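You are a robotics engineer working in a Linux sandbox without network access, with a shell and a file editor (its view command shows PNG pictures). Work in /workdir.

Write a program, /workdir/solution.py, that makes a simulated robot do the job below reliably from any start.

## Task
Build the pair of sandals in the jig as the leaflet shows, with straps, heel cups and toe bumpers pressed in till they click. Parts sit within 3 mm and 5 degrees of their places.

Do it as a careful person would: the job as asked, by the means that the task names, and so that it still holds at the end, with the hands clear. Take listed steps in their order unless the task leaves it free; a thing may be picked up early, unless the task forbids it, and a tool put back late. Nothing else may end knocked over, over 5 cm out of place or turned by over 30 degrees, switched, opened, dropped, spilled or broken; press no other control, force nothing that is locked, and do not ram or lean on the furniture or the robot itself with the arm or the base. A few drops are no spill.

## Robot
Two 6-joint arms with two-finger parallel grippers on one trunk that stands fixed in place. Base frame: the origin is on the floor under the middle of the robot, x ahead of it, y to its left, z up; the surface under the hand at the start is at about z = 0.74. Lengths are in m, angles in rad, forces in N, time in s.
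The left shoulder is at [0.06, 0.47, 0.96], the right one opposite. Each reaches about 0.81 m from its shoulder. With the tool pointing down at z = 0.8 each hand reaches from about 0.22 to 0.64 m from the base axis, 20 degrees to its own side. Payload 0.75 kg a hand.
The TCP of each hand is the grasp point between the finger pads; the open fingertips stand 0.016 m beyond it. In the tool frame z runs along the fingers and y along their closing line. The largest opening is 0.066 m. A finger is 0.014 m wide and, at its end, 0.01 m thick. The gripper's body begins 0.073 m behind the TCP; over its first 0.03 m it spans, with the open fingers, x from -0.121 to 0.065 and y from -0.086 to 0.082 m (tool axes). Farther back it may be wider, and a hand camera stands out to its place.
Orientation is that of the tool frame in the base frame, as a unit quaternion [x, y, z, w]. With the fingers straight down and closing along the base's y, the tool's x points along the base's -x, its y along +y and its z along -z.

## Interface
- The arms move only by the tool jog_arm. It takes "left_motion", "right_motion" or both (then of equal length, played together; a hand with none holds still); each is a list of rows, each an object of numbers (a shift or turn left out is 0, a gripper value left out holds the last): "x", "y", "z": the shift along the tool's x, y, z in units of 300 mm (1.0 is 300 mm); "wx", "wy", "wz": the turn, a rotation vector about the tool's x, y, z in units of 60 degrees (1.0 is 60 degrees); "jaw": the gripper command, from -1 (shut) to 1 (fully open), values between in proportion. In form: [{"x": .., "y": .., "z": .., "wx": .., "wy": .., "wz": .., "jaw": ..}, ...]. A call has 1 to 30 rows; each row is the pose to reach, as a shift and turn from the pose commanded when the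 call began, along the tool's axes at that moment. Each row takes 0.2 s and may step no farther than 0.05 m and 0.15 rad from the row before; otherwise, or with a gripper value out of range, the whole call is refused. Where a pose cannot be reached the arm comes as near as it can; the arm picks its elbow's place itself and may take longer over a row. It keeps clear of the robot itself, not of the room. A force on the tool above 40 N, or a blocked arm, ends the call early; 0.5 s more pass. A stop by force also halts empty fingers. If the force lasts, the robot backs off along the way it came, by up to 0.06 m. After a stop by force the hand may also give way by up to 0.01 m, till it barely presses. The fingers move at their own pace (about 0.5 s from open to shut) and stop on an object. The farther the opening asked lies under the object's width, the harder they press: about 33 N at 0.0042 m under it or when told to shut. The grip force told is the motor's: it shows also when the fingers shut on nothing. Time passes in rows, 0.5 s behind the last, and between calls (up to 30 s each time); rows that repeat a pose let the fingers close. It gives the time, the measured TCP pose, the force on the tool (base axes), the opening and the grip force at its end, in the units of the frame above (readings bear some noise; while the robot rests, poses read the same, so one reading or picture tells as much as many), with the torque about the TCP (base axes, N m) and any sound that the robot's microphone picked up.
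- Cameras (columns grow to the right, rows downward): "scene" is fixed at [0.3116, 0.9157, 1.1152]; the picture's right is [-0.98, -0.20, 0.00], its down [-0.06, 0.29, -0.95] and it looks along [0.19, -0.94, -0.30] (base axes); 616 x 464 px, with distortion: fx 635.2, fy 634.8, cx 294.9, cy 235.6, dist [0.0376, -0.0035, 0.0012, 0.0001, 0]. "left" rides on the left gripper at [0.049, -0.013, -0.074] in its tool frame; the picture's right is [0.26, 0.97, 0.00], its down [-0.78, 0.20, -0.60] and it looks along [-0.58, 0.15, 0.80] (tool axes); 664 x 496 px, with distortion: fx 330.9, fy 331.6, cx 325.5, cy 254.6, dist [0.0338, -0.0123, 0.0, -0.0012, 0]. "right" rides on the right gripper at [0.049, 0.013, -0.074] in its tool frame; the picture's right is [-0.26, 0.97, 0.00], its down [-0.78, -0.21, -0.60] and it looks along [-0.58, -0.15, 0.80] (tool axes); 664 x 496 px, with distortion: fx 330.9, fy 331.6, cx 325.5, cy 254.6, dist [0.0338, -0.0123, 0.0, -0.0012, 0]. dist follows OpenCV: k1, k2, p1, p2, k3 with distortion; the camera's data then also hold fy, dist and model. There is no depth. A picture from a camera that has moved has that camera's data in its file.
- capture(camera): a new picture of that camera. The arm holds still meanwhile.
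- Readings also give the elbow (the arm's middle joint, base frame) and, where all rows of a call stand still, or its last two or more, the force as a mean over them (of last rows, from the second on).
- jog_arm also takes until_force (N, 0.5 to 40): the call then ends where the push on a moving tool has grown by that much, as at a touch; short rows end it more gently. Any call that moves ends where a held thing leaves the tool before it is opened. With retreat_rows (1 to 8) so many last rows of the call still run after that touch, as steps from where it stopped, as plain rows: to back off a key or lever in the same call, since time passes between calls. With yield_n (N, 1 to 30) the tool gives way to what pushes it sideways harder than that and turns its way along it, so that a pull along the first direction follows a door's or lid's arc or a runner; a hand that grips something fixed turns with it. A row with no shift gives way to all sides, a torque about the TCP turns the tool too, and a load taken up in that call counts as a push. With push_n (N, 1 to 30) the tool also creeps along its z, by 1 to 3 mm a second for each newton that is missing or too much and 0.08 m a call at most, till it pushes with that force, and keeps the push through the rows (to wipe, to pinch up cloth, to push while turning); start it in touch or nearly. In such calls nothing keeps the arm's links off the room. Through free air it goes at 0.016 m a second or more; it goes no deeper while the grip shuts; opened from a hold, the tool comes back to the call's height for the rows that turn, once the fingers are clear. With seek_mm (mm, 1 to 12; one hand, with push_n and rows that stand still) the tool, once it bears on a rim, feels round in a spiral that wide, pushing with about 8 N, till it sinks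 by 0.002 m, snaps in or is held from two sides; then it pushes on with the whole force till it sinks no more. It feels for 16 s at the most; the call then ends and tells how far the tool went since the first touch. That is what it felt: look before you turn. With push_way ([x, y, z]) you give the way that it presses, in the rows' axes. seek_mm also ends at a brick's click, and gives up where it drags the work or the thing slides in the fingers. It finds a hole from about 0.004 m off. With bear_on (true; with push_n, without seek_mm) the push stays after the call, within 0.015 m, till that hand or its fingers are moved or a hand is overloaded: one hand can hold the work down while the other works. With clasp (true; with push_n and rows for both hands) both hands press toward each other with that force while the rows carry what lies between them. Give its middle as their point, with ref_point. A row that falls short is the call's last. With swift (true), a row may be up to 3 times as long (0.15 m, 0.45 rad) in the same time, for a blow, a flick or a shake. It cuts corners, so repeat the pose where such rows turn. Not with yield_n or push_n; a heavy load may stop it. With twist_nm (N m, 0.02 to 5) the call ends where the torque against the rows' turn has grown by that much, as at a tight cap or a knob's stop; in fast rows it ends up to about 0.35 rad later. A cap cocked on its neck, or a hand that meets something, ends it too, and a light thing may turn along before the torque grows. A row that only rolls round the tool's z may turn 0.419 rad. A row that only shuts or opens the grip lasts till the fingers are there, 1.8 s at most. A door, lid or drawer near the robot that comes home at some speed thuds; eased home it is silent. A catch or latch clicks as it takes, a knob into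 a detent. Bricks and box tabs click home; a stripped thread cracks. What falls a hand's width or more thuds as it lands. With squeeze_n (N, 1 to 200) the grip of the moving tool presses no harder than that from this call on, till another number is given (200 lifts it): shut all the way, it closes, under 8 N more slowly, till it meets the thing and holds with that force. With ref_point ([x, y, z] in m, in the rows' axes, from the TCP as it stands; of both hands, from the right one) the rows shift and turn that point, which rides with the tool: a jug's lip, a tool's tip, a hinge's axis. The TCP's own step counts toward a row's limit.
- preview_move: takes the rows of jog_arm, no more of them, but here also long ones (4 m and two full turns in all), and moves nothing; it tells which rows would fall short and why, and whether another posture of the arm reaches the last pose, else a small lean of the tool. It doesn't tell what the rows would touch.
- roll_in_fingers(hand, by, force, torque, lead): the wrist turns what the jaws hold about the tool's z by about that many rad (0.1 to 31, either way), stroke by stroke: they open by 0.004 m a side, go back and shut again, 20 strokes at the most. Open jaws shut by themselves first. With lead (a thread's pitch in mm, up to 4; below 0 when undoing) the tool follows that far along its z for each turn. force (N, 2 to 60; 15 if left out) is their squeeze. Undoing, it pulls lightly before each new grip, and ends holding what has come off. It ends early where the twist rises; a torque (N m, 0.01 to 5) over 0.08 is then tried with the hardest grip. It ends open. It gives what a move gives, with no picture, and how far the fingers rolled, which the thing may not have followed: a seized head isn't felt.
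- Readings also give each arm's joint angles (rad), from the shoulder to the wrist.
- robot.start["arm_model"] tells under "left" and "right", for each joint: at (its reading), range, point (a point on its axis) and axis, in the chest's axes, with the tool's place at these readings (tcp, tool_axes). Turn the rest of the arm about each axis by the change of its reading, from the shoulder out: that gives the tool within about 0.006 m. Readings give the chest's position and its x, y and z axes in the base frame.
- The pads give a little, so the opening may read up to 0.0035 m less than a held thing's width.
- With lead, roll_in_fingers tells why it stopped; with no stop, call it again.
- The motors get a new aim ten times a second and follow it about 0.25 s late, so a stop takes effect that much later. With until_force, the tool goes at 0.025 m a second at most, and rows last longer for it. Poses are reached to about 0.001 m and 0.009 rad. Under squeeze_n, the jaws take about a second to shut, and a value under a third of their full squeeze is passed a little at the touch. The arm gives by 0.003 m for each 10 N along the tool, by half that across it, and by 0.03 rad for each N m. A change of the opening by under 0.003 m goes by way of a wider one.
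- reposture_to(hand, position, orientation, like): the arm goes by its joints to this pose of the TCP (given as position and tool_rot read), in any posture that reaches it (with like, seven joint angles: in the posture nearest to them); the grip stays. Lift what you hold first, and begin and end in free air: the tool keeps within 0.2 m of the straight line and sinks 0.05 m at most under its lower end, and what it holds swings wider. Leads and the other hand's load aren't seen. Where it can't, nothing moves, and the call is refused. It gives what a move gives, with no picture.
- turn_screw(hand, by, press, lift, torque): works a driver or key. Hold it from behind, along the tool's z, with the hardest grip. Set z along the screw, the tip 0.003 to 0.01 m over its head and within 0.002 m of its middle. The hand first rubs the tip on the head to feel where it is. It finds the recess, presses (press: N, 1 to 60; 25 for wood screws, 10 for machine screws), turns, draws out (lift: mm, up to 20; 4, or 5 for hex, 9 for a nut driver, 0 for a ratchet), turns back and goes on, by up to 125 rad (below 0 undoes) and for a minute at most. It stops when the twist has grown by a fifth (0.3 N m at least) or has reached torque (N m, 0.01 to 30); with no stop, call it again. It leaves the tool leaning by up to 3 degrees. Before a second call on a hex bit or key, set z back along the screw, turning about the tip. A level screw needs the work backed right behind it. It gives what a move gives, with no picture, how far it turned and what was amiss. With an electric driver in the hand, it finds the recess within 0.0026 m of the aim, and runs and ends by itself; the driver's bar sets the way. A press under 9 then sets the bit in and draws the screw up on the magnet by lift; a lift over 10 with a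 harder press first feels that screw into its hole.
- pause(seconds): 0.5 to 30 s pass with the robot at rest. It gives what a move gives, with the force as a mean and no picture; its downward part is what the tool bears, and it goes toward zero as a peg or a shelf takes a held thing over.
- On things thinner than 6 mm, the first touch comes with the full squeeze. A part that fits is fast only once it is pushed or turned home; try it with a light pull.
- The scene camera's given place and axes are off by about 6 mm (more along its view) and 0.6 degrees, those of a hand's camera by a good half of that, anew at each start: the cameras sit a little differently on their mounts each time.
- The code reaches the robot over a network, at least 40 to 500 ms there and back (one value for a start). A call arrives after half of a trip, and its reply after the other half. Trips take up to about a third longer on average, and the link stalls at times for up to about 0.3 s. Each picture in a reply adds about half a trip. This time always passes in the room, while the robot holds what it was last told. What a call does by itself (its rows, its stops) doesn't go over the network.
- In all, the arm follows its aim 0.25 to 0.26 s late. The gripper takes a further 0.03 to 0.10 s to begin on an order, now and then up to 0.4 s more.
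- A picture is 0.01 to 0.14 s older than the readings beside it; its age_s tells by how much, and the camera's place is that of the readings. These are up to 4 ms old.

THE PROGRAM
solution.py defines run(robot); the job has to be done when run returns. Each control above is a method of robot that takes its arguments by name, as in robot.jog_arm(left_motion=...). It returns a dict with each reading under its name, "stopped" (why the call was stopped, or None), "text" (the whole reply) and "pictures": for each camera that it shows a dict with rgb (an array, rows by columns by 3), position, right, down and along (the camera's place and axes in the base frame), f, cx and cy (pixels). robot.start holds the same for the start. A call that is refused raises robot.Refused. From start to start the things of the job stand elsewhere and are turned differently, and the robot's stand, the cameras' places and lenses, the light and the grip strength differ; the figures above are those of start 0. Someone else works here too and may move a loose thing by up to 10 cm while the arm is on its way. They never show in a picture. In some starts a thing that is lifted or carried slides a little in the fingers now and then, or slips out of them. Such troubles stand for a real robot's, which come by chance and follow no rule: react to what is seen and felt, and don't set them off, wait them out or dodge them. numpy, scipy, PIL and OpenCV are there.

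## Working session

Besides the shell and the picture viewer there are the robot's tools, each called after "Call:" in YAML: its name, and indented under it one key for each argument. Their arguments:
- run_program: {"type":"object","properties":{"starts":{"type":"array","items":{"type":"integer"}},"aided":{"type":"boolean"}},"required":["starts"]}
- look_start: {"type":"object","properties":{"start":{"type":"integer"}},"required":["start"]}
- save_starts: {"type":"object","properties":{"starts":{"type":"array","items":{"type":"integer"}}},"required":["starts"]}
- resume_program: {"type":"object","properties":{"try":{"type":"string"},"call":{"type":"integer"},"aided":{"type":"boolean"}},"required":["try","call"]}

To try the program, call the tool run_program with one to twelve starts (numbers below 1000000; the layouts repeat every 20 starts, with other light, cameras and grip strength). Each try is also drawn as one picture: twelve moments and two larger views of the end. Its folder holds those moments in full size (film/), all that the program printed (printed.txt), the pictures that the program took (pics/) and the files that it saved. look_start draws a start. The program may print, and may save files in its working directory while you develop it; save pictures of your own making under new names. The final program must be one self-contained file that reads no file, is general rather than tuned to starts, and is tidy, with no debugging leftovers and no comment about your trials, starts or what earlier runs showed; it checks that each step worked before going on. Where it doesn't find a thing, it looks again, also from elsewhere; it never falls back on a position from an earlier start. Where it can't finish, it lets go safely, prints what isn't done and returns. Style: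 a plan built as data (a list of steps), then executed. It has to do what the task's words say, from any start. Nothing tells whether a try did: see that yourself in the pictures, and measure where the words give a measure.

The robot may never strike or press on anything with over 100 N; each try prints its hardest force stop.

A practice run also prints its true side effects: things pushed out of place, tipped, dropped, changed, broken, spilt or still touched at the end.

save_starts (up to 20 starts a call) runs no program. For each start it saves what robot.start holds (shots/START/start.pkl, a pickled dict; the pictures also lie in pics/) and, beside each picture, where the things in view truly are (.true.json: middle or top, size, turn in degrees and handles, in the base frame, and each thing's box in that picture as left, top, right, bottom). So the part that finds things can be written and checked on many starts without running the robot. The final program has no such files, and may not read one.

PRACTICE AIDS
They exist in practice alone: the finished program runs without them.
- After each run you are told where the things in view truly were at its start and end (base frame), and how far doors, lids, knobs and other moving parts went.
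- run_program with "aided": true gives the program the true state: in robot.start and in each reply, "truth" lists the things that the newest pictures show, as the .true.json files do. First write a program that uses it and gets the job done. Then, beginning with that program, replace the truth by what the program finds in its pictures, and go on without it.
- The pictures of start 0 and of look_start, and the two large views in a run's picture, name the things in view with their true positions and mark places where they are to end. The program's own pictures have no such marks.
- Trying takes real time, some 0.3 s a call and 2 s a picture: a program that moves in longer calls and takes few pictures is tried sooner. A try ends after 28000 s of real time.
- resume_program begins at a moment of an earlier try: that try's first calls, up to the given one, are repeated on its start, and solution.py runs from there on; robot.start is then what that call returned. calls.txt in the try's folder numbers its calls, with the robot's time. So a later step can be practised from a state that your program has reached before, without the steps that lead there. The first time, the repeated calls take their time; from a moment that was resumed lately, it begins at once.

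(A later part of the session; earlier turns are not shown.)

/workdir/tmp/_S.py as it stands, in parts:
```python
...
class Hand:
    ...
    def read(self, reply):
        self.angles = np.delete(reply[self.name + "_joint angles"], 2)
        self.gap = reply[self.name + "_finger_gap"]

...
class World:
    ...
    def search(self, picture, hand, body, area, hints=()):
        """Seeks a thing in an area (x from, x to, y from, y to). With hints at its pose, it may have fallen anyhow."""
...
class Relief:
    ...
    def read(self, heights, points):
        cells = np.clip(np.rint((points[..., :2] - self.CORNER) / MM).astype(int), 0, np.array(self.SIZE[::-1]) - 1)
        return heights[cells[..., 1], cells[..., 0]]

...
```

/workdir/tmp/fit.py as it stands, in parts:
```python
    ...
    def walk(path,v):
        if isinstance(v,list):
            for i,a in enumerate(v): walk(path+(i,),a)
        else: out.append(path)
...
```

View /workdir/runs/035_start77/film.png

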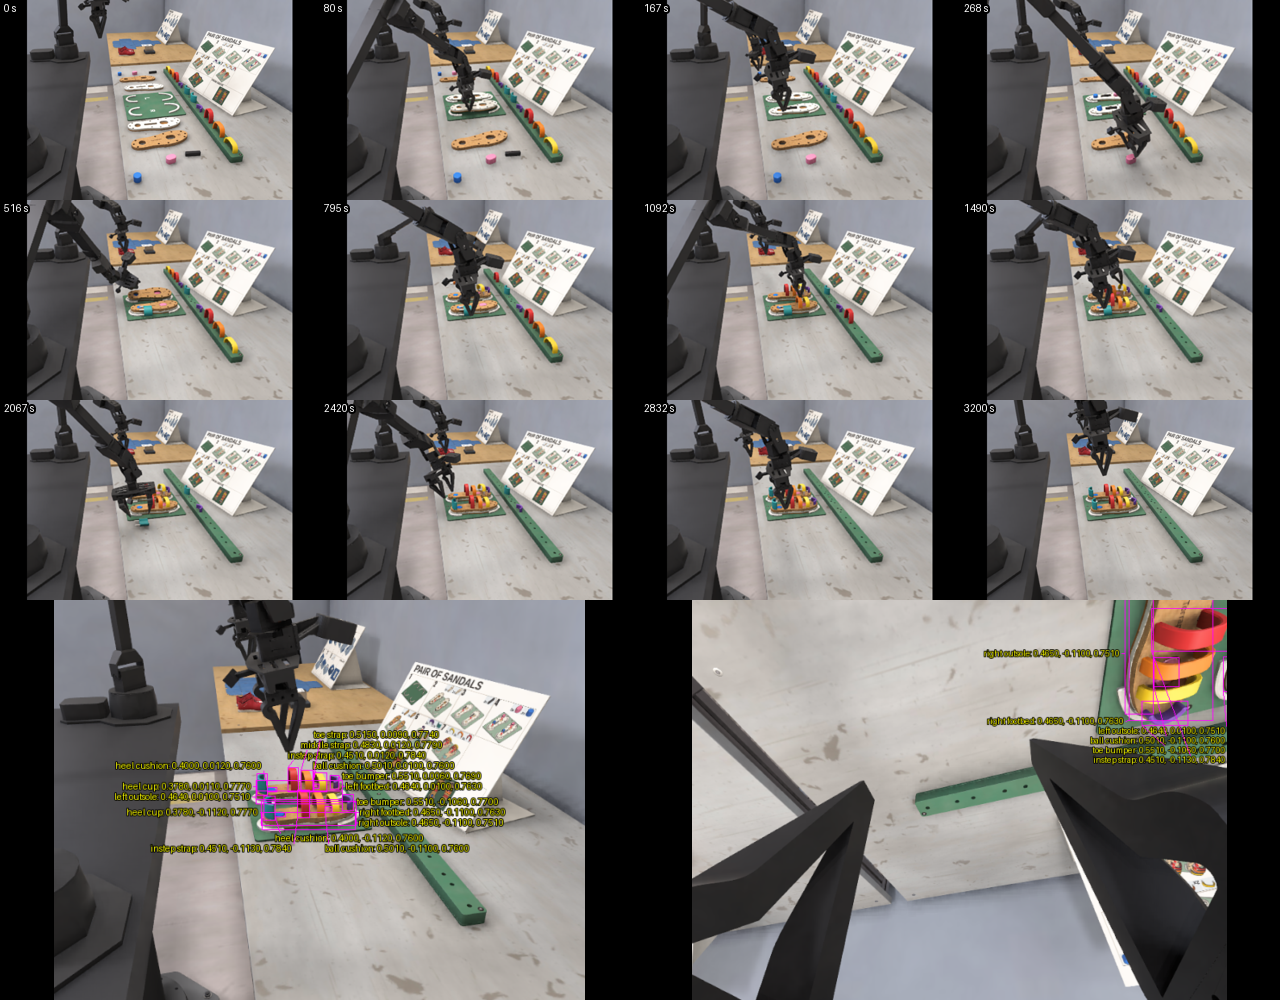

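```bash
cd /workdir && cat tmp/inj_pivot.py; python - <<'E'
import glob,re,collections
tot=0
for f in sorted(glob.glob('runs/02[4-9]*/log.txt')+glob.glob('runs/03[0-4]*/log.txt')):
    L=open(f).read().splitlines()
    for i,l in enumerate(L):
        m=re.search(r' placed (\w+ (?:heel cup|toe bumper|\w+ strap)) \[(.*?)\]',l)
        if m:
            v=[float(x) for x in m.group(2).split()]; tot+=1
            if 3<v[2]<13 and abs(v[0])+abs(v[1])<6:
                out=[]
                for k in L[i+1:]:
                    if 'STEP' in k or 'plan' in k: break
                    mm=re.search(r'pushed (\d+)',k)
                    if mm: out.append(mm.group(1))
                    if 'snap' in k: out.append('SNAP'); break
                print(f.split('/')[1],m.group(1),v,' '.join(out[:12]))
print(tot)
E
```

```text
_draw, _dragged = Builder.draw, {}


def _draw2(self, hand, height):
    name = str(hand.load)
    if not _dragged:
        _dragged.update({n: 1 for n in ["left instep strap", *map(str, _rng.choice([s + k for k in SOCKETS for s in ("left ", "right ")], 3, replace=False))]})
    if _dragged.get(name) and not hand.load.askew:
        _dragged[name] = 0
        print("   !! INJECT drag", name)
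        return _draw(self, hand, height - 0.013)
    return _draw(self, hand, height)


Builder.draw = _draw2
581
```

```bash
cd /workdir && grep -v "  draw\|reach \|examine\|hover\|pushed" runs/035_start77/log.txt | cut -c1-150 | awk '/\[503\]/{f=1} f' | head -120
```

```text
[503] sink 0 8 [ 0.6  0.5  3.   0.1 -0.5 -0.1] 9
[505] placed right footbed [ 1.  -0.1 -0.2 -0.7 -0.1 -0.1] 0.86 9
[516] located right instep strap True [ 0.6379 -0.2593  0.7624] [ 0. -0. -0.]
[516] plan right instep strap right [ 0  0 14 48  0  0] (10, 0) cost 31 start 1 end 1 site 0 1 
[518] seen 0.85 [ 0.  -0.7 -0.1  0.  -0.1  0.5]
[520] gap 0.0479 0.048
[521] held 0.79 [-0.3  0.1 -5.  -0.5 -0.4 -0.6]
[535] sink 13.03 1.5 [-0.  -0.9 12.6 -0.   0.1 -0.1] 9
   !! [536] None snap  [0.0, 0.1, 0.7] [1.1, -1.5, 8.5]
[536] sink 0 5 [-0.9  0.   0.1  0.   0.1  0. ] 10
[538] placed right instep strap [ 0.1 -0.1  0.9 -0.  -0.3 -0.3] 0.83 10
[538] == STEP check -1
[542] check right heel cup False 0.0
[550] located right heel cup True [ 0.3819 -0.2105  0.7489] [124.   2. 123.]
[550] plan right heel cup right [ 8.  0. 22. 46.  6.  0.] (-38, 0) cost 444 start 382 end 44 site 0 1 
[550] plan right heel cup right [ 8.  0. 22. 46.  0.  0.] (-80, 0) cost 259 start 30 end 4 site 73 98 
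[555] seen 0.65 [ 0.6 -0.  -0.1  0.1 -0.1  0.3]
[560] gap 0.0468 0.046
[561] held 0.62 [-3.8 -0.2 -2.3 -0.3 -1.  -0.6]
[575] sink -1 2 [ 0.4  0.3 -0.8 -0.  -0.1 -0.2] 10
[577] placed right heel cup [-0.3 -0.1 -1.1 -0.2  0.2 -3.5] 0.71 10
[587] located right heel cup True [ 0.4484 -0.2958  0.7481] [-20. -89. -27.]
[587] plan right heel cup right [ 8.  0. 22. 46.  0.  0.] (-38, 0) cost 72 start 32 end 40 site 0 1 
[592] seen 0.66 [-0.2  0.7  0.1 -0.   0.7 -0.2]
[594] gap 0.0464 0.046
[595] held 0.7 [-0.3 -0.7  1.4 -1.   0.  -4.5]
[617] sink 13.03 1.5 [-1.  -0.3 17.4  0.1  0.3  0.3] 10
[618] sink 13.03 2 [ 0.9  0.7 17.9 -0.   0.1  0. ] 10
[619] sink 13.03 2 [ 0.9  1.5 17.   0.5 -0.4 -0.2] 10
[620] blocked [ 1.3  1.3 18.   0.6 -0.4 -0. ]
[626] sink 13.03 1.5 [ 0.4  0.6 17.7  0.2 -0.1 -0.3] 10
[627] sink 13.03 2 [ 1.2  0.6 17.7  0.4 -0.2 -0.2] 10
[628] sink 13.03 2 [ 0.8  0.4 17.9  0.4 -0.1 -0.2] 10
[629] blocked [ 0.7  0.3 18.2  0.4 -0.1 -0.2]
[636] sink 13.03 1.5 [ 0.1  0.5 17.8  0.3 -0.3 -0. ] 10
[637] sink 13.03 2 [ 0.1  0.5 17.8  0.3 -0.3 -0. ] 10
[638] sink 13.03 2 [ 0.1  0.5 17.8  0.3 -0.3 -0. ] 10
[639] blocked [ 0.2  0.5 18.3  0.3 -0.3  0.1]
[642] sink 13.03 1.5 [ 2.   0.7 18.5  0.4 -0.2  0.1] 10
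[643] sink 13.03 2 [ 1.6  0.6 18.4  0.4  0.1 -0.3] 10
[644] sink 13.03 2 [ 1.3  1.4 18.2  0.4 -0.1 -0.6] 10
[645] blocked [ 1.2  1.4 18.4  0.5 -0.1 -0.6]
[649] sink 13.03 1.5 [ 0.5 -0.1 18.3  0.4 -0.2 -0. ] 10
[650] sink 13.03 2 [ 0.6 -0.2 18.4  0.5 -0.3  0. ] 10
[651] sink 13.03 2 [ 0.6  0.4 18.8  0.6 -0.3 -0. ] 10
[652] blocked [ 0.5 -0.2 18.5  0.6 -0.3  0.1]
[658] sink 13.03 1.5 [ 2.2  1.  18.1  0.2 -0.3  0.1] 10
[659] sink 13.03 2 [ 2.1  1.6 18.4  0.6 -0.2 -0. ] 10
[660] sink 13.03 2 [ 1.9  1.3 18.   0.7 -0.5 -0.2] 10
[661] blocked [ 1.9  1.2 18.4  0.8 -0.5 -0.2]
Trouble: the right heel cup does not go into the right footbed.
[661] aside right heel cup 673 139 None [ 0.  0. 30.]
[666] sink -1 2 [-1.8 -1.1  0.9 -0.1  0.2 -0. ] 10
[668] placed right heel cup [-1.8 -1.1  0.9 -0.1  0.2 -0. ] 0.14 10
[671] check right heel cup False 0.14
[679] located right heel cup True [ 0.4297 -0.3025  0.748 ] [ 46. -81.  40.]
[679] plan right heel cup right [ 8.  0. 22. 46. -6.  0.] (-36, 0) cost 97 start 40 end 39 site 0 1 
[684] seen 0.69 [-0.6 -0.1  0.1 -0.2  0.5 -0.1]
[686] gap 0.0464 0.046
[687] held 0.64 [-0.7  0.4 -0.4 -0.2 -0.2  0.8]
[706] sink 13.03 1.5 [-0.1  0.6 17.   0.  -0.2 -0.1] 10
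[707] sink 13.03 2 [ 0.2 -0.7 11.9 -0.1 -0.2  0.2] 10
   !! [708] None snap  [-0.2, 0.2, 0.5] [-4.9, -3.7, 6.0]
[708] sink 0 5 [-0.3  0.2  1.2  0.1  0.1  0.1] 11
   !! [709] None pop  [0.6, -0.2, -0.1] [6.1, 4.1, -1.0]
[710] placed right heel cup [-7.5 -2.7  2.1 -5.2 12.6  0.2] 0.76 10
[716] located right heel cup True [ 0.3727 -0.1138  0.7701] [0. 0. 1.]
[719] check right toe bumper False 0.0
[725] located right toe bumper True [ 0.6363 -0.1758  0.7628] [ 0.  0. -1.]
[725] plan right toe bumper right [-6.  0. 10. 44.  0.  0.] (18, 0) cost 9 start 5 end 5 site 0 1 
[727] seen 0.94 [ 0.1 -0.1  0.1 -0.1 -0.1 -0.2]
[730] gap 0.0433 0.044
[731] held 0.91 [-0.8  0.1 -1.6 -0.3 -0.1 -0.3]
[741] sink 13.03 1.5 [-1.1 -0.8 10.8 -0.   0.3  0.3] 10
   !! [742] None snap  [0.5, 0.5, 0.0] [-2.5, -2.1, 6.8]
[742] sink 0 5 [ 0.1  0.5  0.7 -0.1  0.   0.2] 11
   !! [743] None pop  [0.4, 0.5, 0.6] [-0.1, 0.0, -3.2]
[744] placed right toe bumper [-0.9 -0.5  2.5 -0.  -0.2 -0.2] 0.9 10
[744] check right instep strap True 0
[744] check right middle strap True 0.98
[744] check right toe strap True 0.75
[744] == STEP check 1
[750] check left heel cup False 0.0
[756] located left heel cup True [ 0.6339 -0.0073  0.7634] [ 0. -0.  0.]
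[756] plan left heel cup right [ 6. 19. 28.  8. 44.  0.] (54, 0) cost 112 start 24 end 24 site 0 1 
[761] seen 0.96 [0.1 0.6 0.1 0.2 0.  0.3]
[764] gap 0.0075 0.008
[765] held 0.81 [ 1.4  0.6  0.4  0.5  1.6 -1.4]
[777] sink 13.03 1.5 [-0.1  0.5 11.6 -0.3 -0.2  0.3] 10
   !! [778] None snap  [0.3, -0.6, -0.8] [-6.0, -5.6, 11.9]
[778] sink 0 5 [-1.1  0.1  0.4 -0.  -0.1  0.1] 11
[780] placed left heel cup [-1.1  0.7  1.5  0.   0.2  0.1] 0.95 11
[783] check left toe bumper False 0.01
[793] located left toe bumper True [0.5487 0.0046 0.7579] [ 50.  98. -43.]
[793] plan left toe bumper right [ -3.  17.   0.  35.   0. -90.] (124, 0) cost 1256 start 369 end 15 site 61 98 
[798] seen 0.0 [ 0. -0.  0.  0.  0. -0.]
Trouble: the left toe bumper is nowhere to be seen.
[870] check left heel cup True 0.87
[870] check left toe bumper False 0.26
[898] located left toe bumper True [0.5523 0.0188 0.7705] [ 1. -4. 11.]
[898] plan left toe bumper left [ -6.   0.  10.  44. -12.   0.] (30, 3) cost 476 start 50 end 345 site 0 1 
[898] plan left toe bumper left [  4.  10.  15.   8. -61.   0.] (26, 3) cost 269 start 52 end 16 site 0 98 
[901] seen 0.7 [-0.2  0.8  0.2 -0.1 -0.1  0.2]
[903] gap 0.0074 0.008
[904] held 0.63 [-2.   0.7 -2.3  1.8  0.7  1.1]
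   !! [905] None pop  [1.6, -0.5, -3.6] [-0.4, 0.5, -0.3]
[918] sink 13.03 1.5 [ 2.  -1.1 18.7 -0.3 -0.4 -0. ] 8
[919] sink 13.03 2 [-0.7  1.1 16.8 -0.2 -0.2  0. ] 8
[920] sink 13.03 2 [ 0.2  1.5 10.7  0.3  0.1  0.1] 8
   !! [921] None snap  [-1.9, 1.1, 5.3] [0.3, 0.5, -0.3]
[921] sink 0 5 [-0.5 -0.2  0.9 -0.4  0.1  0. ] 9
[923] placed left toe bumper [-0.5  0.1  1.2  0.1  0.1 -0.2] 0.78 9
[926] press left toe bumper 0.0 [ 0.1 -0.9  7.7]
[932] press left toe strap 0.03 [ 2.3  1.  12.8]
[933] press left toe strap 0.03 [ 3.4  1.3 12.7]
[934] press left toe strap 0.03 [ 4.6  1.5 12.8]
[935] press left toe strap 0.03 [ 4.1  1.6 11.9]
[936] press left toe strap 0.03 [ 3.7  1.  12.8]
[937] press left toe strap 0.03 [ 4.5  1.4 13.1]
[945] press left middle strap 0.74 [-6.2  0.6  0.7]
```

```bash
cd /workdir && python mk.py final && awk 'length>120{print FILENAME": "FNR": "length}' solution.py; python - <<'E'
import ast,re,collections
src=open('/workdir/solution.py').read()
t=ast.parse(src)
names=collections.Counter(re.findall(r'[A-Za-z_]\w*',src))
defs=[n.name for n in ast.walk(t) if isinstance(n,(ast.FunctionDef,ast.ClassDef))]
defs+=[x.id for n in t.body if isinstance(n,ast.Assign) for tg in n.targets for x in ast.walk(tg) if isinstance(x,ast.Name)]
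print([d for d in defs if names[d]<2])
print([l for l in src.splitlines() if 'note' in l or 'last_miss' in l or 'open(' in l])
E
diff tmp/final_031.py solution.py; cp solution.py tmp/final_036.py
```

```text
1903 lines
['__str__']
[]
371a372
> GLARE = 0.18
462a464
>             least = least * (1 - GLARE * ramp(self.value, 170, 220))
698a701,703
>     def reaches(self, target):
>         return norm(self.wrist(self.reading_for(target))) < REACH
> 
1200,1203c1205,1211
< def spare_holds(kind):
<     """More holds on a pegged part, for where the usual ones find no room or are out of reach."""
<     holds = []
<     if kind in ARCHES:
---
> def spare_holds(part):
>     """More holds, for where the usual ones find no room or are out of reach."""
>     kind, holds = part.kind, []
>     if kind in INSERTS:
>         _, width, height = np.ptp(part.box, axis=0) / MM
>         holds += [Hold((0, 0, height / 2), np.hypot(width, height) - 1, 0, 50, np.arctan2(height, width) / DEG)]
>     elif kind in ARCHES:
1308c1316
< def rest_sites(world, relief, part):
---
> def rest_sites(world, relief, part, leans=np.zeros((1, 3))):
1310a1319,1320
>     if part.kind in INSERTS and 0.3 < world.place(part)[2, 2] < 0.95:
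>         faces.append((world.place(part)[:3, :3], 100))
1312a1323
>     faces = [(face @ rot(lean), cost + 400 * norm(lean)) for face, cost in faces for lean in leans]
1342c1353
<     own = np.hstack([tools[hold][1] + 25 * (hand.side != part.side) + 30 * setbacks[part, hand, hold]
---
>     own = np.hstack([tools[hold][1] + 25 * (hand.side != part.side) + 30 * setbacks[part, hand, hold] ** 2
1375c1386
<         cost, move = best_move(world, relief, part, HOLDS[part.kind] + spare_holds(part.kind), sites, setbacks)
---
>         cost, move = best_move(world, relief, part, HOLDS[part.kind] + spare_holds(part), sites, setbacks)
1406c1417,1418
< # How deep (mm) a part sinks into its place, and how high its worst corner may stand for it to count as in there.
---
> # How deep (mm) a part sinks into its place, how deep it has to be to count as started, and how high its worst corner
> # may stand for it to count as in there.
1407a1420
> STARTED = 2.7
1678,1680c1691,1712
<     def enter(self, hand, site):
<         """Gets the part started in its holes or its pocket, lifting it again wherever it meets a rim."""
<         part, started = hand.load, site.entry - 2.7
---
>     def start_in(self, hand, site, aside):
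>         """Lowers the part lightly into the mouth of its holes or its pocket. Tells whether it went in."""
>         drag = 0
>         for push in (1.5, 2, 2):
>             if self.sink(hand, site, site.entry - 4.5, push, np.add(aside, drag)) < site.entry - STARTED:
>                 return True
>             drag = np.clip(aside - self.offset(hand.load, site)[:2] / MM, -1.5, 1.5)
>         self.world.look(hand)
>         return self.miss(hand.load, site)[1] < site.entry - STARTED
> 
>     def push_down(self, hand, site, clicking):
>         """Pushes the started part down. Tells whether it has stayed in."""
>         clicks = self.link.clicks
>         for push in (5, 9) if clicking else (4, 8):
>             height = self.sink(hand, site, 0, push)
>             if height < 1.2 and not clicking or self.link.clicks > clicks:
>                 return True
>         return height < site.entry - STARTED + 0.5
> 
>     def enter(self, hand, site, clicking):
>         """Gets the part into its holes or its pocket, lifting it again wherever it meets a rim."""
>         part = hand.load
1683,1689c1715
<                 drag = 0
<                 for push in (1.5, 2, 2):
<                     if self.sink(hand, site, site.entry - 4.5, push, np.add(aside, drag)) < started:
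<                         return
<                     drag = np.clip(aside - self.offset(part, site)[:2] / MM, -1.5, 1.5)
<                 self.world.look(hand)
<                 if self.miss(part, site)[1] < started:
---
>                 if self.start_in(hand, site, aside) and self.push_down(hand, site, clicking):
1690a1717,1718
>             elif not hand.reaches(self.tool_for(part, site, site.entry)):
>                 raise Trouble(f"the arm does not reach the {site.base} with the {part} as it sits in the fingers")
1708,1712c1736
<             self.enter(hand, site)
<             clicks = self.link.clicks
<             for push in (5, 9) if clicking else (4, 8):
<                 if self.sink(hand, site, 0, push) < 1.2 and not clicking or self.link.clicks > clicks:
<                     break
---
>             self.enter(hand, site, clicking)
1796a1821
>             grasp = part, move.hand, move.hold
1798c1823
<                 self.setbacks[part, move.hand, move.hold] += 1
---
>                 self.setbacks[grasp] += 1
1801c1826,1828
<                 self.setbacks[part, move.hand, move.hold] -= 1
---
>                 self.setbacks[grasp] -= 1
>             elif part.askew:
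>                 self.setbacks[grasp] += 1
1817a1845,1855
>     def handiest_site(self, hand, bases):
>         """The free site at which the held part is put down most easily, on the bench also leaning."""
>         part, relief = hand.load, Relief(self.world)
>         leans = np.outer(np.arange(-60, 61, 20) * DEG, part.pose[1, :3])
>         sites = [site for site in rest_sites(self.world, relief, part, leans) if site.base in bases]
>         tools = np.reshape([self.tool_for(part, site, 2) for site in sites], (-1, 4, 4))
>         costs = tool_costs(hand, relief, tools, hand.load_width + FINGER_PLAY, 0.03) + [site.cost for site in sites]
>         if not np.any(costs < COST_LIMIT):
>             raise Trouble(f"there is no room for the {part}")
>         return sites[np.argmin(costs)]
> 
1819c1857
<         """Puts the held part down at the handiest free site or, failing that, straight below."""
---
>         """Puts the held part back in the rack or on the bench or, failing that, lowers it where it is."""
1821,1829c1859,1862
<         relief = Relief(world)
<         sites = rest_sites(world, relief, part)
<         with suppress(Trouble):
<             if sites:
<                 tools = np.array([self.tool_for(part, site, 2) for site in sites])
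<                 costs = tool_costs(hand, relief, tools, hand.load_width + FINGER_PLAY, 0.03)
<                 costs += [site.cost for site in sites]
<                 if costs.min() < COST_LIMIT:
<                     self.put(hand, sites[np.argmin(costs)])
---
>         for bases in ([world.rack, None], [None]):
>             if hand.holding:
>                 with suppress(Trouble):
>                     self.put(hand, self.handiest_site(hand, bases))
1832c1865
<                 drop = max(relief.room(apply(world.place(part), part.points)), 0)
---
>                 drop = max(Relief(world).room(apply(world.place(part), part.points)), 0)
```

Call:
run_program:
  starts: [124,125,126,127,128,129,130,131,132,133,134,135]

```text
start 124: the program ran to its end; ended at 1005 s after 487 calls; force stops 0; side effects: none; picture: runs/036_start124/film.png
truly, at the start (base frame, m): left outsole middle [0.489, 0.149, 0.746], turned 4.0 degrees; left footbed middle [0.496, 0.268, 0.746], turned -5.0 degrees; heel cushion middle [0.356, 0.262, 0.75], turned -23.0 degrees; ball cushion middle [0.459, 0.361, 0.75], turned -21.0 degrees; shank middle [0.559, 0.366, 0.747], turned -14.0 degrees; right outsole middle [0.507, -0.221, 0.746], turned 0.0 degrees; right footbed middle [0.437, -0.356, 0.746], turned -12.0 degrees; heel cushion middle [0.438, -0.493, 0.75], turned 9.0 degrees; ball cushion middle [0.579, -0.432, 0.75], turned 9.0 degrees; shank middle [0.534, -0.471, 0.747], turned 2.0 degrees; heel cup middle [0.64, -0.007, 0.77], turned 0.0 degrees; toe bumper middle [0.64, 0.076, 0.762], turned 0.0 degrees; instep strap middle [0.64, 0.159, 0.777], turned 0.0 degrees; middle strap middle [0.64, 0.242, 0.772], turned 0.0 degrees; toe strap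 middle [0.64, 0.325, 0.768], turned 0.0 degrees; heel cup middle [0.64, -0.093, 0.77], turned 0.0 degrees
truly, at the end (base frame, m): left outsole middle [0.464, 0.01, 0.751], turned 0.0 degrees; left footbed middle [0.464, 0.01, 0.763], turned 0.0 degrees; heel cushion middle [0.4, 0.012, 0.76], turned -22.0 degrees; ball cushion middle [0.501, 0.01, 0.76], turned 0.0 degrees; right outsole middle [0.464, -0.11, 0.751], turned 0.0 degrees; right footbed middle [0.464, -0.111, 0.763], turned 0.0 degrees; heel cushion middle [0.399, -0.113, 0.76], turned 8.0 degrees; ball cushion middle [0.5, -0.111, 0.76], turned -1.0 degrees; heel cup middle [0.378, 0.011, 0.777], turned 0.0 degrees; toe bumper middle [0.551, 0.006, 0.769], turned 0.0 degrees; instep strap middle [0.451, 0.012, 0.784], turned 1.0 degrees; middle strap middle [0.483, 0.012, 0.779], turned 0.0 degrees; toe strap middle [0.515, 0.009, 0.774], turned 0.0 degrees; heel cup middle [0.378, -0.112, 0.777], turned 0.0 degrees; toe bumper middle [0.551, -0.106, 0.769], turned 0.0 degrees; instep strap middle [0.451, -0.113, 0.784], turned 0.0 degrees
Both sandals are built.

start 125: the program ran to its end; ended at 1005 s after 464 calls; force stops 0; side effects: none; picture: runs/036_start125/film.png
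truly, at the start (base frame, m): left outsole middle [0.505, 0.134, 0.746], turned 5.0 degrees; left footbed middle [0.428, 0.262, 0.746], turned -4.0 degrees; heel cushion middle [0.47, 0.394, 0.75], turned 30.0 degrees; ball cushion middle [0.459, 0.344, 0.75], turned 7.0 degrees; shank middle [0.573, 0.373, 0.747], turned -25.0 degrees; right outsole middle [0.475, -0.237, 0.746], turned 7.0 degrees; right footbed middle [0.449, -0.364, 0.746], turned -1.0 degrees; heel cushion middle [0.44, -0.492, 0.75], turned -12.0 degrees; ball cushion middle [0.431, -0.434, 0.75], turned -28.0 degrees; shank middle [0.553, -0.467, 0.747], turned 14.0 degrees; heel cup middle [0.64, -0.007, 0.77], turned 0.0 degrees; toe bumper middle [0.64, 0.076, 0.762], turned 0.0 degrees; instep strap middle [0.64, 0.159, 0.777], turned 0.0 degrees; middle strap middle [0.64, 0.242, 0.772], turned 0.0 degrees; toe strap middle [0.64, 0.325, 0.768], turned 0.0 degrees; heel cup middle [0.64, -0.093, 0.77], turned 0.0 degrees
truly, at the end (base frame, m): left outsole middle [0.465, 0.01, 0.751], turned 1.0 degrees; left footbed middle [0.465, 0.01, 0.763], turned 1.0 degrees; heel cushion middle [0.399, 0.011, 0.76], turned 22.0 degrees; ball cushion middle [0.5, 0.01, 0.76], turned 1.0 degrees; right outsole middle [0.464, -0.11, 0.751], turned 0.0 degrees; right footbed middle [0.464, -0.11, 0.763], turned -1.0 degrees; heel cushion middle [0.4, -0.112, 0.76], turned -21.0 degrees; ball cushion middle [0.501, -0.11, 0.76], turned -1.0 degrees; heel cup middle [0.378, 0.011, 0.777], turned 0.0 degrees; toe bumper middle [0.551, 0.006, 0.769], turned 1.0 degrees; instep strap middle [0.451, 0.012, 0.784], turned 1.0 degrees; middle strap middle [0.483, 0.012, 0.779], turned 1.0 degrees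; toe strap middle [0.515, 0.009, 0.774], turned 1.0 degrees; heel cup middle [0.378, -0.112, 0.777], turned 0.0 degrees; toe bumper middle [0.551, -0.106, 0.769], turned 0.0 degrees; instep strap middle [0.451, -0.113, 0.784], turned -1.0 degrees
Both sandals are built.

start 126: the program ran to its end; ended at 970 s after 476 calls; force stops 0; side effects: none; picture: runs/036_start126/film.png
truly, at the start (base frame, m): left outsole middle [0.429, 0.13, 0.746], turned -1.0 degrees; left footbed middle [0.458, 0.257, 0.746], turned -10.0 degrees; heel cushion middle [0.354, 0.383, 0.75], turned -20.0 degrees; ball cushion middle [0.424, 0.341, 0.75], turned -4.0 degrees; shank middle [0.483, 0.336, 0.747], turned -10.0 degrees; right outsole middle [0.458, -0.247, 0.746], turned 6.0 degrees; right footbed middle [0.459, -0.367, 0.746], turned 1.0 degrees; heel cushion middle [0.378, -0.457, 0.75], turned 15.0 degrees; ball cushion middle [0.441, -0.483, 0.75], turned -20.0 degrees; shank middle [0.463, -0.435, 0.747], turned -7.0 degrees; heel cup middle [0.64, -0.007, 0.77], turned 0.0 degrees; toe bumper middle [0.64, 0.076, 0.762], turned 0.0 degrees; instep strap middle [0.64, 0.159, 0.777], turned 0.0 degrees; middle strap middle [0.64, 0.242, 0.772], turned 0.0 degrees; toe strap middle [0.64, 0.325, 0.768], turned 0.0 degrees; heel cup middle [0.64, -0.093, 0.77], turned 0.0 degrees
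truly, at the end (base frame, m): left outsole middle [0.464, 0.011, 0.751], turned 0.0 degrees; left footbed middle [0.464, 0.011, 0.763], turned 0.0 degrees; heel cushion middle [0.4, 0.012, 0.76], turned 0.0 degrees; ball cushion middle [0.5, 0.011, 0.76], turned 2.0 degrees; right outsole middle [0.464, -0.11, 0.751], turned 0.0 degrees; right footbed middle [0.464, -0.111, 0.763], turned 0.0 degrees; heel cushion middle [0.4, -0.112, 0.76], turned 20.0 degrees; ball cushion middle [0.5, -0.11, 0.76], turned 0.0 degrees; heel cup middle [0.378, 0.012, 0.777], turned -1.0 degrees; toe bumper middle [0.551, 0.006, 0.769], turned 0.0 degrees; instep strap middle [0.451, 0.013, 0.784], turned 0.0 degrees; middle strap middle [0.483, 0.012, 0.779], turned 0.0 degrees; toe strap middle [0.515, 0.009, 0.774], turned 0.0 degrees; heel cup middle [0.378, -0.112, 0.777], turned 0.0 degrees; toe bumper middle [0.551, -0.106, 0.769], turned 0.0 degrees; instep strap middle [0.451, -0.113, 0.784], turned 0.0 degrees
Trouble: the right outsole slipped from the fingers.
Both sandals are built.

start 127: the program ran to its end; ended at 1230 s after 548 calls; force stops 0; side effects: none; picture: runs/036_start127/film.png
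truly, at the start (base frame, m): left outsole middle [0.469, 0.154, 0.746], turned 2.0 degrees; left footbed middle [0.444, 0.272, 0.746], turned -2.0 degrees; heel cushion middle [0.38, 0.354, 0.75], turned 39.0 degrees; ball cushion middle [0.452, 0.356, 0.75], turned -20.0 degrees; shank middle [0.558, 0.369, 0.747], turned -18.0 degrees; right outsole middle [0.5, -0.239, 0.746], turned 8.0 degrees; right footbed middle [0.426, -0.35, 0.746], turned 3.0 degrees; heel cushion middle [0.365, -0.44, 0.75], turned 24.0 degrees; ball cushion middle [0.501, -0.48, 0.75], turned -36.0 degrees; shank middle [0.589, -0.435, 0.747], turned 23.0 degrees; heel cup middle [0.64, -0.007, 0.77], turned 0.0 degrees; toe bumper middle [0.64, 0.076, 0.762], turned 0.0 degrees; instep strap middle [0.64, 0.159, 0.777], turned 0.0 degrees; middle strap middle [0.64, 0.242, 0.772], turned 0.0 degrees; toe strap middle [0.64, 0.325, 0.768], turned 0.0 degrees; heel cup middle [0.64, -0.093, 0.77], turned 0.0 degrees
truly, at the end (base frame, m): left outsole middle [0.464, 0.011, 0.751], turned 0.0 degrees; left footbed middle [0.464, 0.011, 0.763], turned 0.0 degrees; heel cushion middle [0.399, 0.013, 0.76], turned 44.0 degrees; ball cushion middle [0.5, 0.011, 0.76], turned 1.0 degrees; right outsole middle [0.464, -0.11, 0.751], turned 0.0 degrees; right footbed middle [0.464, -0.111, 0.763], turned 0.0 degrees; heel cushion middle [0.399, -0.112, 0.76], turned 22.0 degrees; ball cushion middle [0.501, -0.111, 0.76], turned -1.0 degrees; heel cup middle [0.378, 0.012, 0.777], turned 0.0 degrees; toe bumper middle [0.551, 0.006, 0.769], turned 0.0 degrees; instep strap middle [0.451, 0.013, 0.784], turned 1.0 degrees; middle strap middle [0.483, 0.012, 0.779], turned 0.0 degrees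; toe strap middle [0.515, 0.009, 0.774], turned 1.0 degrees; heel cup middle [0.378, -0.112, 0.777], turned 0.0 degrees; toe bumper middle [0.551, -0.106, 0.769], turned 0.0 degrees; instep strap middle [0.451, -0.113, 0.784], turned 0.0 degrees
Trouble: the arm does not reach the left footbed with the left toe bumper as it sits in the fingers.
Both sandals are built.

start 128: the program ran to its end; ended at 943 s after 477 calls; force stops 0; side effects: none; picture: runs/036_start128/film.png
truly, at the start (base frame, m): left outsole middle [0.478, 0.139, 0.746], turned 5.0 degrees; left footbed middle [0.453, 0.261, 0.746], turned -9.0 degrees; heel cushion middle [0.342, 0.339, 0.75], turned -11.0 degrees; ball cushion middle [0.443, 0.379, 0.75], turned 19.0 degrees; shank middle [0.531, 0.371, 0.747], turned -14.0 degrees; right outsole middle [0.442, -0.24, 0.746], turned 10.0 degrees; right footbed middle [0.437, -0.37, 0.746], turned -2.0 degrees; heel cushion middle [0.469, -0.489, 0.75], turned 3.0 degrees; ball cushion middle [0.412, -0.483, 0.75], turned -3.0 degrees; shank middle [0.592, -0.449, 0.747], turned -16.0 degrees; heel cup middle [0.64, -0.007, 0.77], turned 0.0 degrees; toe bumper middle [0.64, 0.076, 0.762], turned 0.0 degrees; instep strap middle [0.64, 0.159, 0.777], turned 0.0 degrees; middle strap middle [0.64, 0.242, 0.772], turned 0.0 degrees; toe strap middle [0.64, 0.325, 0.768], turned 0.0 degrees; heel cup middle [0.64, -0.093, 0.77], turned 0.0 degrees
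truly, at the end (base frame, m): left outsole middle [0.464, 0.01, 0.751], turned 0.0 degrees; left footbed middle [0.464, 0.01, 0.763], turned 0.0 degrees; heel cushion middle [0.399, 0.012, 0.76], turned -19.0 degrees; ball cushion middle [0.501, 0.011, 0.76], turned 1.0 degrees; right outsole middle [0.464, -0.11, 0.751], turned -1.0 degrees; right footbed middle [0.464, -0.11, 0.763], turned -1.0 degrees; heel cushion middle [0.399, -0.112, 0.76], turned -1.0 degrees; ball cushion middle [0.5, -0.11, 0.76], turned 0.0 degrees; heel cup middle [0.378, 0.012, 0.777], turned 1.0 degrees; toe bumper middle [0.551, 0.006, 0.769], turned 1.0 degrees; instep strap middle [0.451, 0.013, 0.784], turned 1.0 degrees; middle strap middle [0.483, 0.012, 0.779], turned 0.0 degrees; toe strap middle [0.515, 0.009, 0.774], turned 1.0 degrees; heel cup middle [0.378, -0.111, 0.777], turned 0.0 degrees; toe bumper middle [0.551, -0.106, 0.769], turned -1.0 degrees; instep strap middle [0.451, -0.112, 0.784], turned -1.0 degrees
Both sandals are built.

start 129: the program ran to its end; ended at 943 s after 473 calls; force stops 0; side effects: none; picture: runs/036_start129/film.png
truly, at the start (base frame, m): left outsole middle [0.46, 0.138, 0.746], turned 0.0 degrees; left footbed middle [0.492, 0.268, 0.746], turned -4.0 degrees; heel cushion middle [0.427, 0.387, 0.75], turned -26.0 degrees; ball cushion middle [0.352, 0.229, 0.75], turned 10.0 degrees; shank middle [0.488, 0.346, 0.747], turned -21.0 degrees; right outsole middle [0.461, -0.247, 0.746], turned 6.0 degrees; right footbed middle [0.436, -0.361, 0.746], turned 0.0 degrees; heel cushion middle [0.371, -0.467, 0.75], turned -35.0 degrees; ball cushion middle [0.434, -0.45, 0.75], turned 21.0 degrees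; shank middle [0.574, -0.432, 0.747], turned -14.0 degrees; heel cup middle [0.64, -0.007, 0.77], turned 0.0 degrees; toe bumper middle [0.64, 0.076, 0.762], turned 0.0 degrees; instep strap middle [0.64, 0.159, 0.777], turned 0.0 degrees; middle strap middle [0.64, 0.242, 0.772], turned 0.0 degrees; toe strap middle [0.64, 0.325, 0.768], turned 0.0 degrees; heel cup middle [0.64, -0.093, 0.77], turned 0.0 degrees
truly, at the end (base frame, m): left outsole middle [0.464, 0.01, 0.751], turned 0.0 degrees; left footbed middle [0.464, 0.01, 0.763], turned 0.0 degrees; heel cushion middle [0.4, 0.012, 0.76], turned -22.0 degrees; ball cushion middle [0.5, 0.01, 0.76], turned 1.0 degrees; right outsole middle [0.464, -0.11, 0.751], turned 0.0 degrees; right footbed middle [0.464, -0.111, 0.763], turned 0.0 degrees; heel cushion middle [0.399, -0.112, 0.76], turned -45.0 degrees; ball cushion middle [0.5, -0.11, 0.76], turned -1.0 degrees; heel cup middle [0.378, 0.012, 0.777], turned 0.0 degrees; toe bumper middle [0.551, 0.006, 0.769], turned 0.0 degrees; instep strap middle [0.451, 0.013, 0.784], turned 1.0 degrees; middle strap middle [0.483, 0.012, 0.779], turned 0.0 degrees; toe strap middle [0.515, 0.009, 0.774], turned 1.0 degrees; heel cup middle [0.378, -0.112, 0.777], turned 0.0 degrees; toe bumper middle [0.551, -0.106, 0.769], turned 0.0 degrees; instep strap middle [0.451, -0.113, 0.784], turned 0.0 degrees
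Trouble: the right outsole slipped from the fingers.
Both sandals are built.

start 130: the program ran to its end; ended at 908 s after 469 calls; force stops 0; side effects: none; picture: runs/036_start130/film.png
truly, at the start (base frame, m): left outsole middle [0.511, 0.129, 0.746], turned 3.0 degrees; left footbed middle [0.48, 0.259, 0.746], turned 7.0 degrees; heel cushion middle [0.455, 0.357, 0.75], turned 4.0 degrees; ball cushion middle [0.501, 0.388, 0.75], turned -25.0 degrees; shank middle [0.585, 0.375, 0.747], turned 18.0 degrees; right outsole middle [0.433, -0.226, 0.746], turned -4.0 degrees; right footbed middle [0.451, -0.369, 0.746], turned 2.0 degrees; heel cushion middle [0.431, -0.47, 0.75], turned 5.0 degrees; ball cushion middle [0.539, -0.479, 0.75], turned 11.0 degrees; shank middle [0.482, -0.48, 0.747], turned 29.0 degrees; heel cup middle [0.64, -0.007, 0.77], turned 0.0 degrees; toe bumper middle [0.64, 0.076, 0.762], turned 0.0 degrees; instep strap middle [0.64, 0.159, 0.777], turned 0.0 degrees; middle strap middle [0.64, 0.242, 0.772], turned 0.0 degrees; toe strap middle [0.64, 0.325, 0.768], turned 0.0 degrees; heel cup middle [0.64, -0.093, 0.77], turned 0.0 degrees
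truly, at the end (base frame, m): left outsole middle [0.464, 0.01, 0.751], turned 0.0 degrees; left footbed middle [0.464, 0.01, 0.763], turned 0.0 degrees; heel cushion middle [0.4, 0.012, 0.76], turned 8.0 degrees; ball cushion middle [0.501, 0.01, 0.76], turned 0.0 degrees; right outsole middle [0.464, -0.11, 0.751], turned 0.0 degrees; right footbed middle [0.464, -0.11, 0.763], turned 0.0 degrees; heel cushion middle [0.4, -0.112, 0.76], turned 0.0 degrees; ball cushion middle [0.501, -0.11, 0.76], turned -1.0 degrees; heel cup middle [0.378, 0.012, 0.777], turned 1.0 degrees; toe bumper middle [0.551, 0.006, 0.769], turned 1.0 degrees; instep strap middle [0.451, 0.013, 0.784], turned 1.0 degrees; middle strap middle [0.483, 0.012, 0.779], turned 0.0 degrees; toe strap middle [0.515, 0.009, 0.774], turned 1.0 degrees; heel cup middle [0.378, -0.112, 0.777], turned 0.0 degrees; toe bumper middle [0.551, -0.106, 0.769], turned 0.0 degrees; instep strap middle [0.451, -0.113, 0.784], turned 0.0 degrees
Both sandals are built.

start 131: the program ran to its end; ended at 1256 s after 573 calls; force stops 0; side effects: none; picture: runs/036_start131/film.png
truly, at the start (base frame, m): left outsole middle [0.423, 0.144, 0.746], turned -1.0 degrees; left footbed middle [0.442, 0.237, 0.746], turned -1.0 degrees; heel cushion middle [0.482, 0.393, 0.75], turned 12.0 degrees; ball cushion middle [0.439, 0.303, 0.75], turned 10.0 degrees; shank middle [0.544, 0.31, 0.747], turned 19.0 degrees; right outsole middle [0.502, -0.23, 0.746], turned 8.0 degrees; right footbed middle [0.444, -0.375, 0.746], turned -1.0 degrees; heel cushion middle [0.403, -0.483, 0.75], turned -21.0 degrees; ball cushion middle [0.498, -0.488, 0.75], turned 6.0 degrees; shank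 middle [0.59, -0.364, 0.747], turned -34.0 degrees; heel cup middle [0.64, -0.007, 0.77], turned 0.0 degrees; toe bumper middle [0.64, 0.076, 0.762], turned 0.0 degrees; instep strap middle [0.64, 0.159, 0.777], turned 0.0 degrees; middle strap middle [0.64, 0.242, 0.772], turned 0.0 degrees; toe strap middle [0.64, 0.325, 0.768], turned 0.0 degrees; heel cup middle [0.64, -0.093, 0.77], turned 0.0 degrees
truly, at the end (base frame, m): left outsole middle [0.465, 0.01, 0.751], turned 0.0 degrees; left footbed middle [0.465, 0.01, 0.763], turned 0.0 degrees; heel cushion middle [0.4, 0.011, 0.76], turned 1.0 degrees; ball cushion middle [0.501, 0.01, 0.76], turned 1.0 degrees; right outsole middle [0.464, -0.11, 0.751], turned 0.0 degrees; right footbed middle [0.464, -0.11, 0.763], turned 0.0 degrees; heel cushion middle [0.399, -0.112, 0.76], turned -23.0 degrees; ball cushion middle [0.5, -0.11, 0.76], turned -1.0 degrees; heel cup middle [0.378, 0.011, 0.777], turned 0.0 degrees; toe bumper middle [0.551, 0.006, 0.769], turned 1.0 degrees; instep strap middle [0.451, 0.012, 0.784], turned 1.0 degrees; middle strap middle [0.483, 0.011, 0.779], turned 1.0 degrees; toe strap middle [0.515, 0.009, 0.774], turned 1.0 degrees; heel cup middle [0.378, -0.112, 0.777], turned 0.0 degrees; toe bumper middle [0.551, -0.106, 0.769], turned 0.0 degrees; instep strap middle [0.451, -0.113, 0.784], turned 0.0 degrees
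Trouble: the arm does not reach the left footbed with the left toe bumper as it sits in the fingers.
Both sandals are built.

start 132: the program ran to its end; ended at 1051 s after 504 calls; force stops 0; side effects: none; picture: runs/036_start132/film.png
truly, at the start (base frame, m): left outsole middle [0.478, 0.139, 0.746], turned 1.0 degrees; left footbed middle [0.478, 0.243, 0.746], turned 2.0 degrees; heel cushion middle [0.374, 0.376, 0.75], turned 20.0 degrees; ball cushion middle [0.455, 0.384, 0.75], turned 32.0 degrees; shank middle [0.569, 0.313, 0.747], turned 23.0 degrees; right outsole middle [0.454, -0.242, 0.746], turned -6.0 degrees; right footbed middle [0.486, -0.355, 0.746], turned -5.0 degrees; heel cushion middle [0.352, -0.455, 0.75], turned -21.0 degrees; ball cushion middle [0.456, -0.476, 0.75], turned 25.0 degrees; shank middle [0.527, -0.463, 0.747], turned 8.0 degrees; heel cup middle [0.64, -0.007, 0.77], turned 0.0 degrees; toe bumper middle [0.64, 0.076, 0.762], turned 0.0 degrees; instep strap middle [0.64, 0.159, 0.777], turned 0.0 degrees; middle strap middle [0.64, 0.242, 0.772], turned 0.0 degrees; toe strap middle [0.64, 0.325, 0.768], turned 0.0 degrees; heel cup middle [0.64, -0.093, 0.77], turned 0.0 degrees
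truly, at the end (base frame, m): left outsole middle [0.464, 0.01, 0.751], turned 0.0 degrees; left footbed middle [0.464, 0.01, 0.763], turned 1.0 degrees; heel cushion middle [0.4, 0.012, 0.76], turned 24.0 degrees; ball cushion middle [0.501, 0.01, 0.76], turned 1.0 degrees; right outsole middle [0.465, -0.11, 0.751], turned 0.0 degrees; right footbed middle [0.465, -0.11, 0.763], turned -1.0 degrees; heel cushion middle [0.4, -0.111, 0.76], turned -21.0 degrees; ball cushion middle [0.501, -0.11, 0.76], turned -1.0 degrees; heel cup middle [0.378, 0.012, 0.777], turned 0.0 degrees; toe bumper middle [0.551, 0.006, 0.769], turned 0.0 degrees; instep strap middle [0.451, 0.013, 0.784], turned 1.0 degrees; middle strap middle [0.483, 0.012, 0.779], turned 1.0 degrees; toe strap middle [0.515, 0.009, 0.774], turned 0.0 degrees; heel cup middle [0.378, -0.111, 0.777], turned 0.0 degrees; toe bumper middle [0.551, -0.106, 0.769], turned -1.0 degrees; instep strap middle [0.451, -0.112, 0.784], turned -1.0 degrees
Trouble: the left toe bumper slipped from the fingers.
Trouble: the right toe strap slipped from the fingers.
Both sandals are built.

start 133: the program ran to its end; ended at 1011 s after 505 calls; force stops 0; side effects: none; picture: runs/036_start133/film.png
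truly, at the start (base frame, m): left outsole middle [0.494, 0.12, 0.746], turned 0.0 degrees; left footbed middle [0.479, 0.258, 0.746], turned -8.0 degrees; heel cushion middle [0.47, 0.383, 0.75], turned 24.0 degrees; ball cushion middle [0.402, 0.384, 0.75], turned -11.0 degrees; shank middle [0.505, 0.329, 0.747], turned 2.0 degrees; right outsole middle [0.491, -0.242, 0.746], turned 8.0 degrees; right footbed middle [0.454, -0.353, 0.746], turned 5.0 degrees; heel cushion middle [0.347, -0.449, 0.75], turned -14.0 degrees; ball cushion middle [0.431, -0.457, 0.75], turned 10.0 degrees; shank middle [0.581, -0.428, 0.747], turned 11.0 degrees; heel cup middle [0.64, -0.007, 0.77], turned 0.0 degrees; toe bumper middle [0.64, 0.076, 0.762], turned 0.0 degrees; instep strap middle [0.64, 0.159, 0.777], turned 0.0 degrees; middle strap middle [0.64, 0.242, 0.772], turned 0.0 degrees; toe strap middle [0.64, 0.325, 0.768], turned 0.0 degrees; heel cup middle [0.64, -0.093, 0.77], turned 0.0 degrees
truly, at the end (base frame, m): left outsole middle [0.464, 0.01, 0.751], turned 0.0 degrees; left footbed middle [0.464, 0.01, 0.763], turned 0.0 degrees; heel cushion middle [0.4, 0.012, 0.76], turned 23.0 degrees; ball cushion middle [0.501, 0.011, 0.76], turned 1.0 degrees; right outsole middle [0.464, -0.11, 0.751], turned 0.0 degrees; right footbed middle [0.464, -0.111, 0.763], turned 0.0 degrees; heel cushion middle [0.399, -0.112, 0.76], turned -45.0 degrees; ball cushion middle [0.501, -0.11, 0.76], turned -1.0 degrees; heel cup middle [0.378, 0.012, 0.777], turned 1.0 degrees; toe bumper middle [0.551, 0.006, 0.769], turned 2.0 degrees; instep strap middle [0.451, 0.013, 0.784], turned 0.0 degrees; middle strap middle [0.483, 0.012, 0.779], turned 0.0 degrees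; toe strap middle [0.515, 0.009, 0.774], turned 1.0 degrees; heel cup middle [0.378, -0.112, 0.777], turned 0.0 degrees; toe bumper middle [0.551, -0.106, 0.769], turned -1.0 degrees; instep strap middle [0.451, -0.113, 0.784], turned -1.0 degrees
Both sandals are built.

start 134: the program ran to its end; ended at 1246 s after 601 calls; force stops 0; side effects: none; picture: runs/036_start134/film.png
truly, at the start (base frame, m): left outsole middle [0.471, 0.141, 0.746], turned -1.0 degrees; left footbed middle [0.46, 0.255, 0.746], turned 6.0 degrees; heel cushion middle [0.387, 0.351, 0.75], turned -1.0 degrees; ball cushion middle [0.476, 0.376, 0.75], turned -4.0 degrees; shank middle [0.544, 0.348, 0.747], turned -2.0 degrees; right outsole middle [0.489, -0.232, 0.746], turned -5.0 degrees; right footbed middle [0.477, -0.334, 0.746], turned -2.0 degrees; heel cushion middle [0.42, -0.465, 0.75], turned -28.0 degrees; ball cushion middle [0.475, -0.485, 0.75], turned -36.0 degrees; shank middle [0.577, -0.47, 0.747], turned -11.0 degrees; heel cup middle [0.64, -0.007, 0.77], turned 0.0 degrees; toe bumper middle [0.64, 0.076, 0.762], turned 0.0 degrees; instep strap middle [0.64, 0.159, 0.777], turned 0.0 degrees; middle strap middle [0.64, 0.242, 0.772], turned 0.0 degrees; toe strap middle [0.64, 0.325, 0.768], turned 0.0 degrees; heel cup middle [0.64, -0.093, 0.77], turned 0.0 degrees
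truly, at the end (base frame, m): left outsole middle [0.464, 0.01, 0.751], turned 0.0 degrees; left footbed middle [0.464, 0.01, 0.763], turned 0.0 degrees; heel cushion middle [0.399, 0.012, 0.76], turned -1.0 degrees; ball cushion middle [0.5, 0.011, 0.76], turned 1.0 degrees; right outsole middle [0.464, -0.11, 0.751], turned -1.0 degrees; right footbed middle [0.464, -0.11, 0.763], turned -1.0 degrees; heel cushion middle [0.4, -0.112, 0.76], turned -29.0 degrees; ball cushion middle [0.501, -0.111, 0.76], turned -1.0 degrees; heel cup middle [0.378, 0.012, 0.777], turned 0.0 degrees; toe bumper middle [0.551, 0.006, 0.769], turned 0.0 degrees; instep strap middle [0.451, 0.013, 0.784], turned 1.0 degrees; middle strap middle [0.483, 0.012, 0.779], turned 1.0 degrees; toe strap middle [0.515, 0.009, 0.774], turned 0.0 degrees; heel cup middle [0.378, -0.111, 0.777], turned 0.0 degrees; toe bumper middle [0.551, -0.106, 0.769], turned -1.0 degrees; instep strap middle [0.451, -0.112, 0.784], turned -1.0 degrees
Trouble: the right footbed does not go into the right outsole.
Both sandals are built.

start 135: the program ran to its end; ended at 1013 s after 459 calls; force stops 0; side effects: none; picture: runs/036_start135/film.png
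truly, at the start (base frame, m): left outsole middle [0.481, 0.135, 0.746], turned -7.0 degrees; left footbed middle [0.501, 0.25, 0.746], turned 0.0 degrees; heel cushion middle [0.349, 0.36, 0.75], turned -21.0 degrees; ball cushion middle [0.429, 0.375, 0.75], turned 10.0 degrees; shank middle [0.566, 0.378, 0.747], turned 30.0 degrees; right outsole middle [0.492, -0.249, 0.746], turned 6.0 degrees; right footbed middle [0.501, -0.368, 0.746], turned 1.0 degrees; heel cushion middle [0.361, -0.403, 0.75], turned 30.0 degrees; ball cushion middle [0.444, -0.471, 0.75], turned -4.0 degrees; shank middle [0.531, -0.442, 0.747], turned -29.0 degrees; heel cup middle [0.64, -0.007, 0.77], turned 0.0 degrees; toe bumper middle [0.64, 0.076, 0.762], turned 0.0 degrees; instep strap middle [0.64, 0.159, 0.777], turned 0.0 degrees; middle strap middle [0.64, 0.242, 0.772], turned 0.0 degrees; toe strap middle [0.64, 0.325, 0.768], turned 0.0 degrees; heel cup middle [0.64, -0.093, 0.77], turned 0.0 degrees
truly, at the end (base frame, m): left outsole middle [0.464, 0.01, 0.751], turned 0.0 degrees; left footbed middle [0.464, 0.01, 0.763], turned 0.0 degrees; heel cushion middle [0.4, 0.012, 0.76], turned -22.0 degrees; ball cushion middle [0.501, 0.01, 0.76], turned 1.0 degrees; right outsole middle [0.464, -0.111, 0.751], turned 0.0 degrees; right footbed middle [0.464, -0.111, 0.763], turned 0.0 degrees; heel cushion middle [0.4, -0.113, 0.76], turned 22.0 degrees; ball cushion middle [0.5, -0.11, 0.76], turned 0.0 degrees; heel cup middle [0.378, 0.012, 0.777], turned 0.0 degrees; toe bumper middle [0.551, 0.006, 0.769], turned 0.0 degrees; instep strap middle [0.451, 0.013, 0.784], turned 1.0 degrees; middle strap middle [0.483, 0.012, 0.779], turned 1.0 degrees;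 toe strap middle [0.515, 0.009, 0.774], turned 1.0 degrees; heel cup middle [0.378, -0.112, 0.777], turned 0.0 degrees; toe bumper middle [0.551, -0.106, 0.769], turned 0.0 degrees; instep strap middle [0.451, -0.113, 0.784], turned 0.0 degrees
Trouble: the right footbed slipped from the fingers.
Both sandals are built.
```

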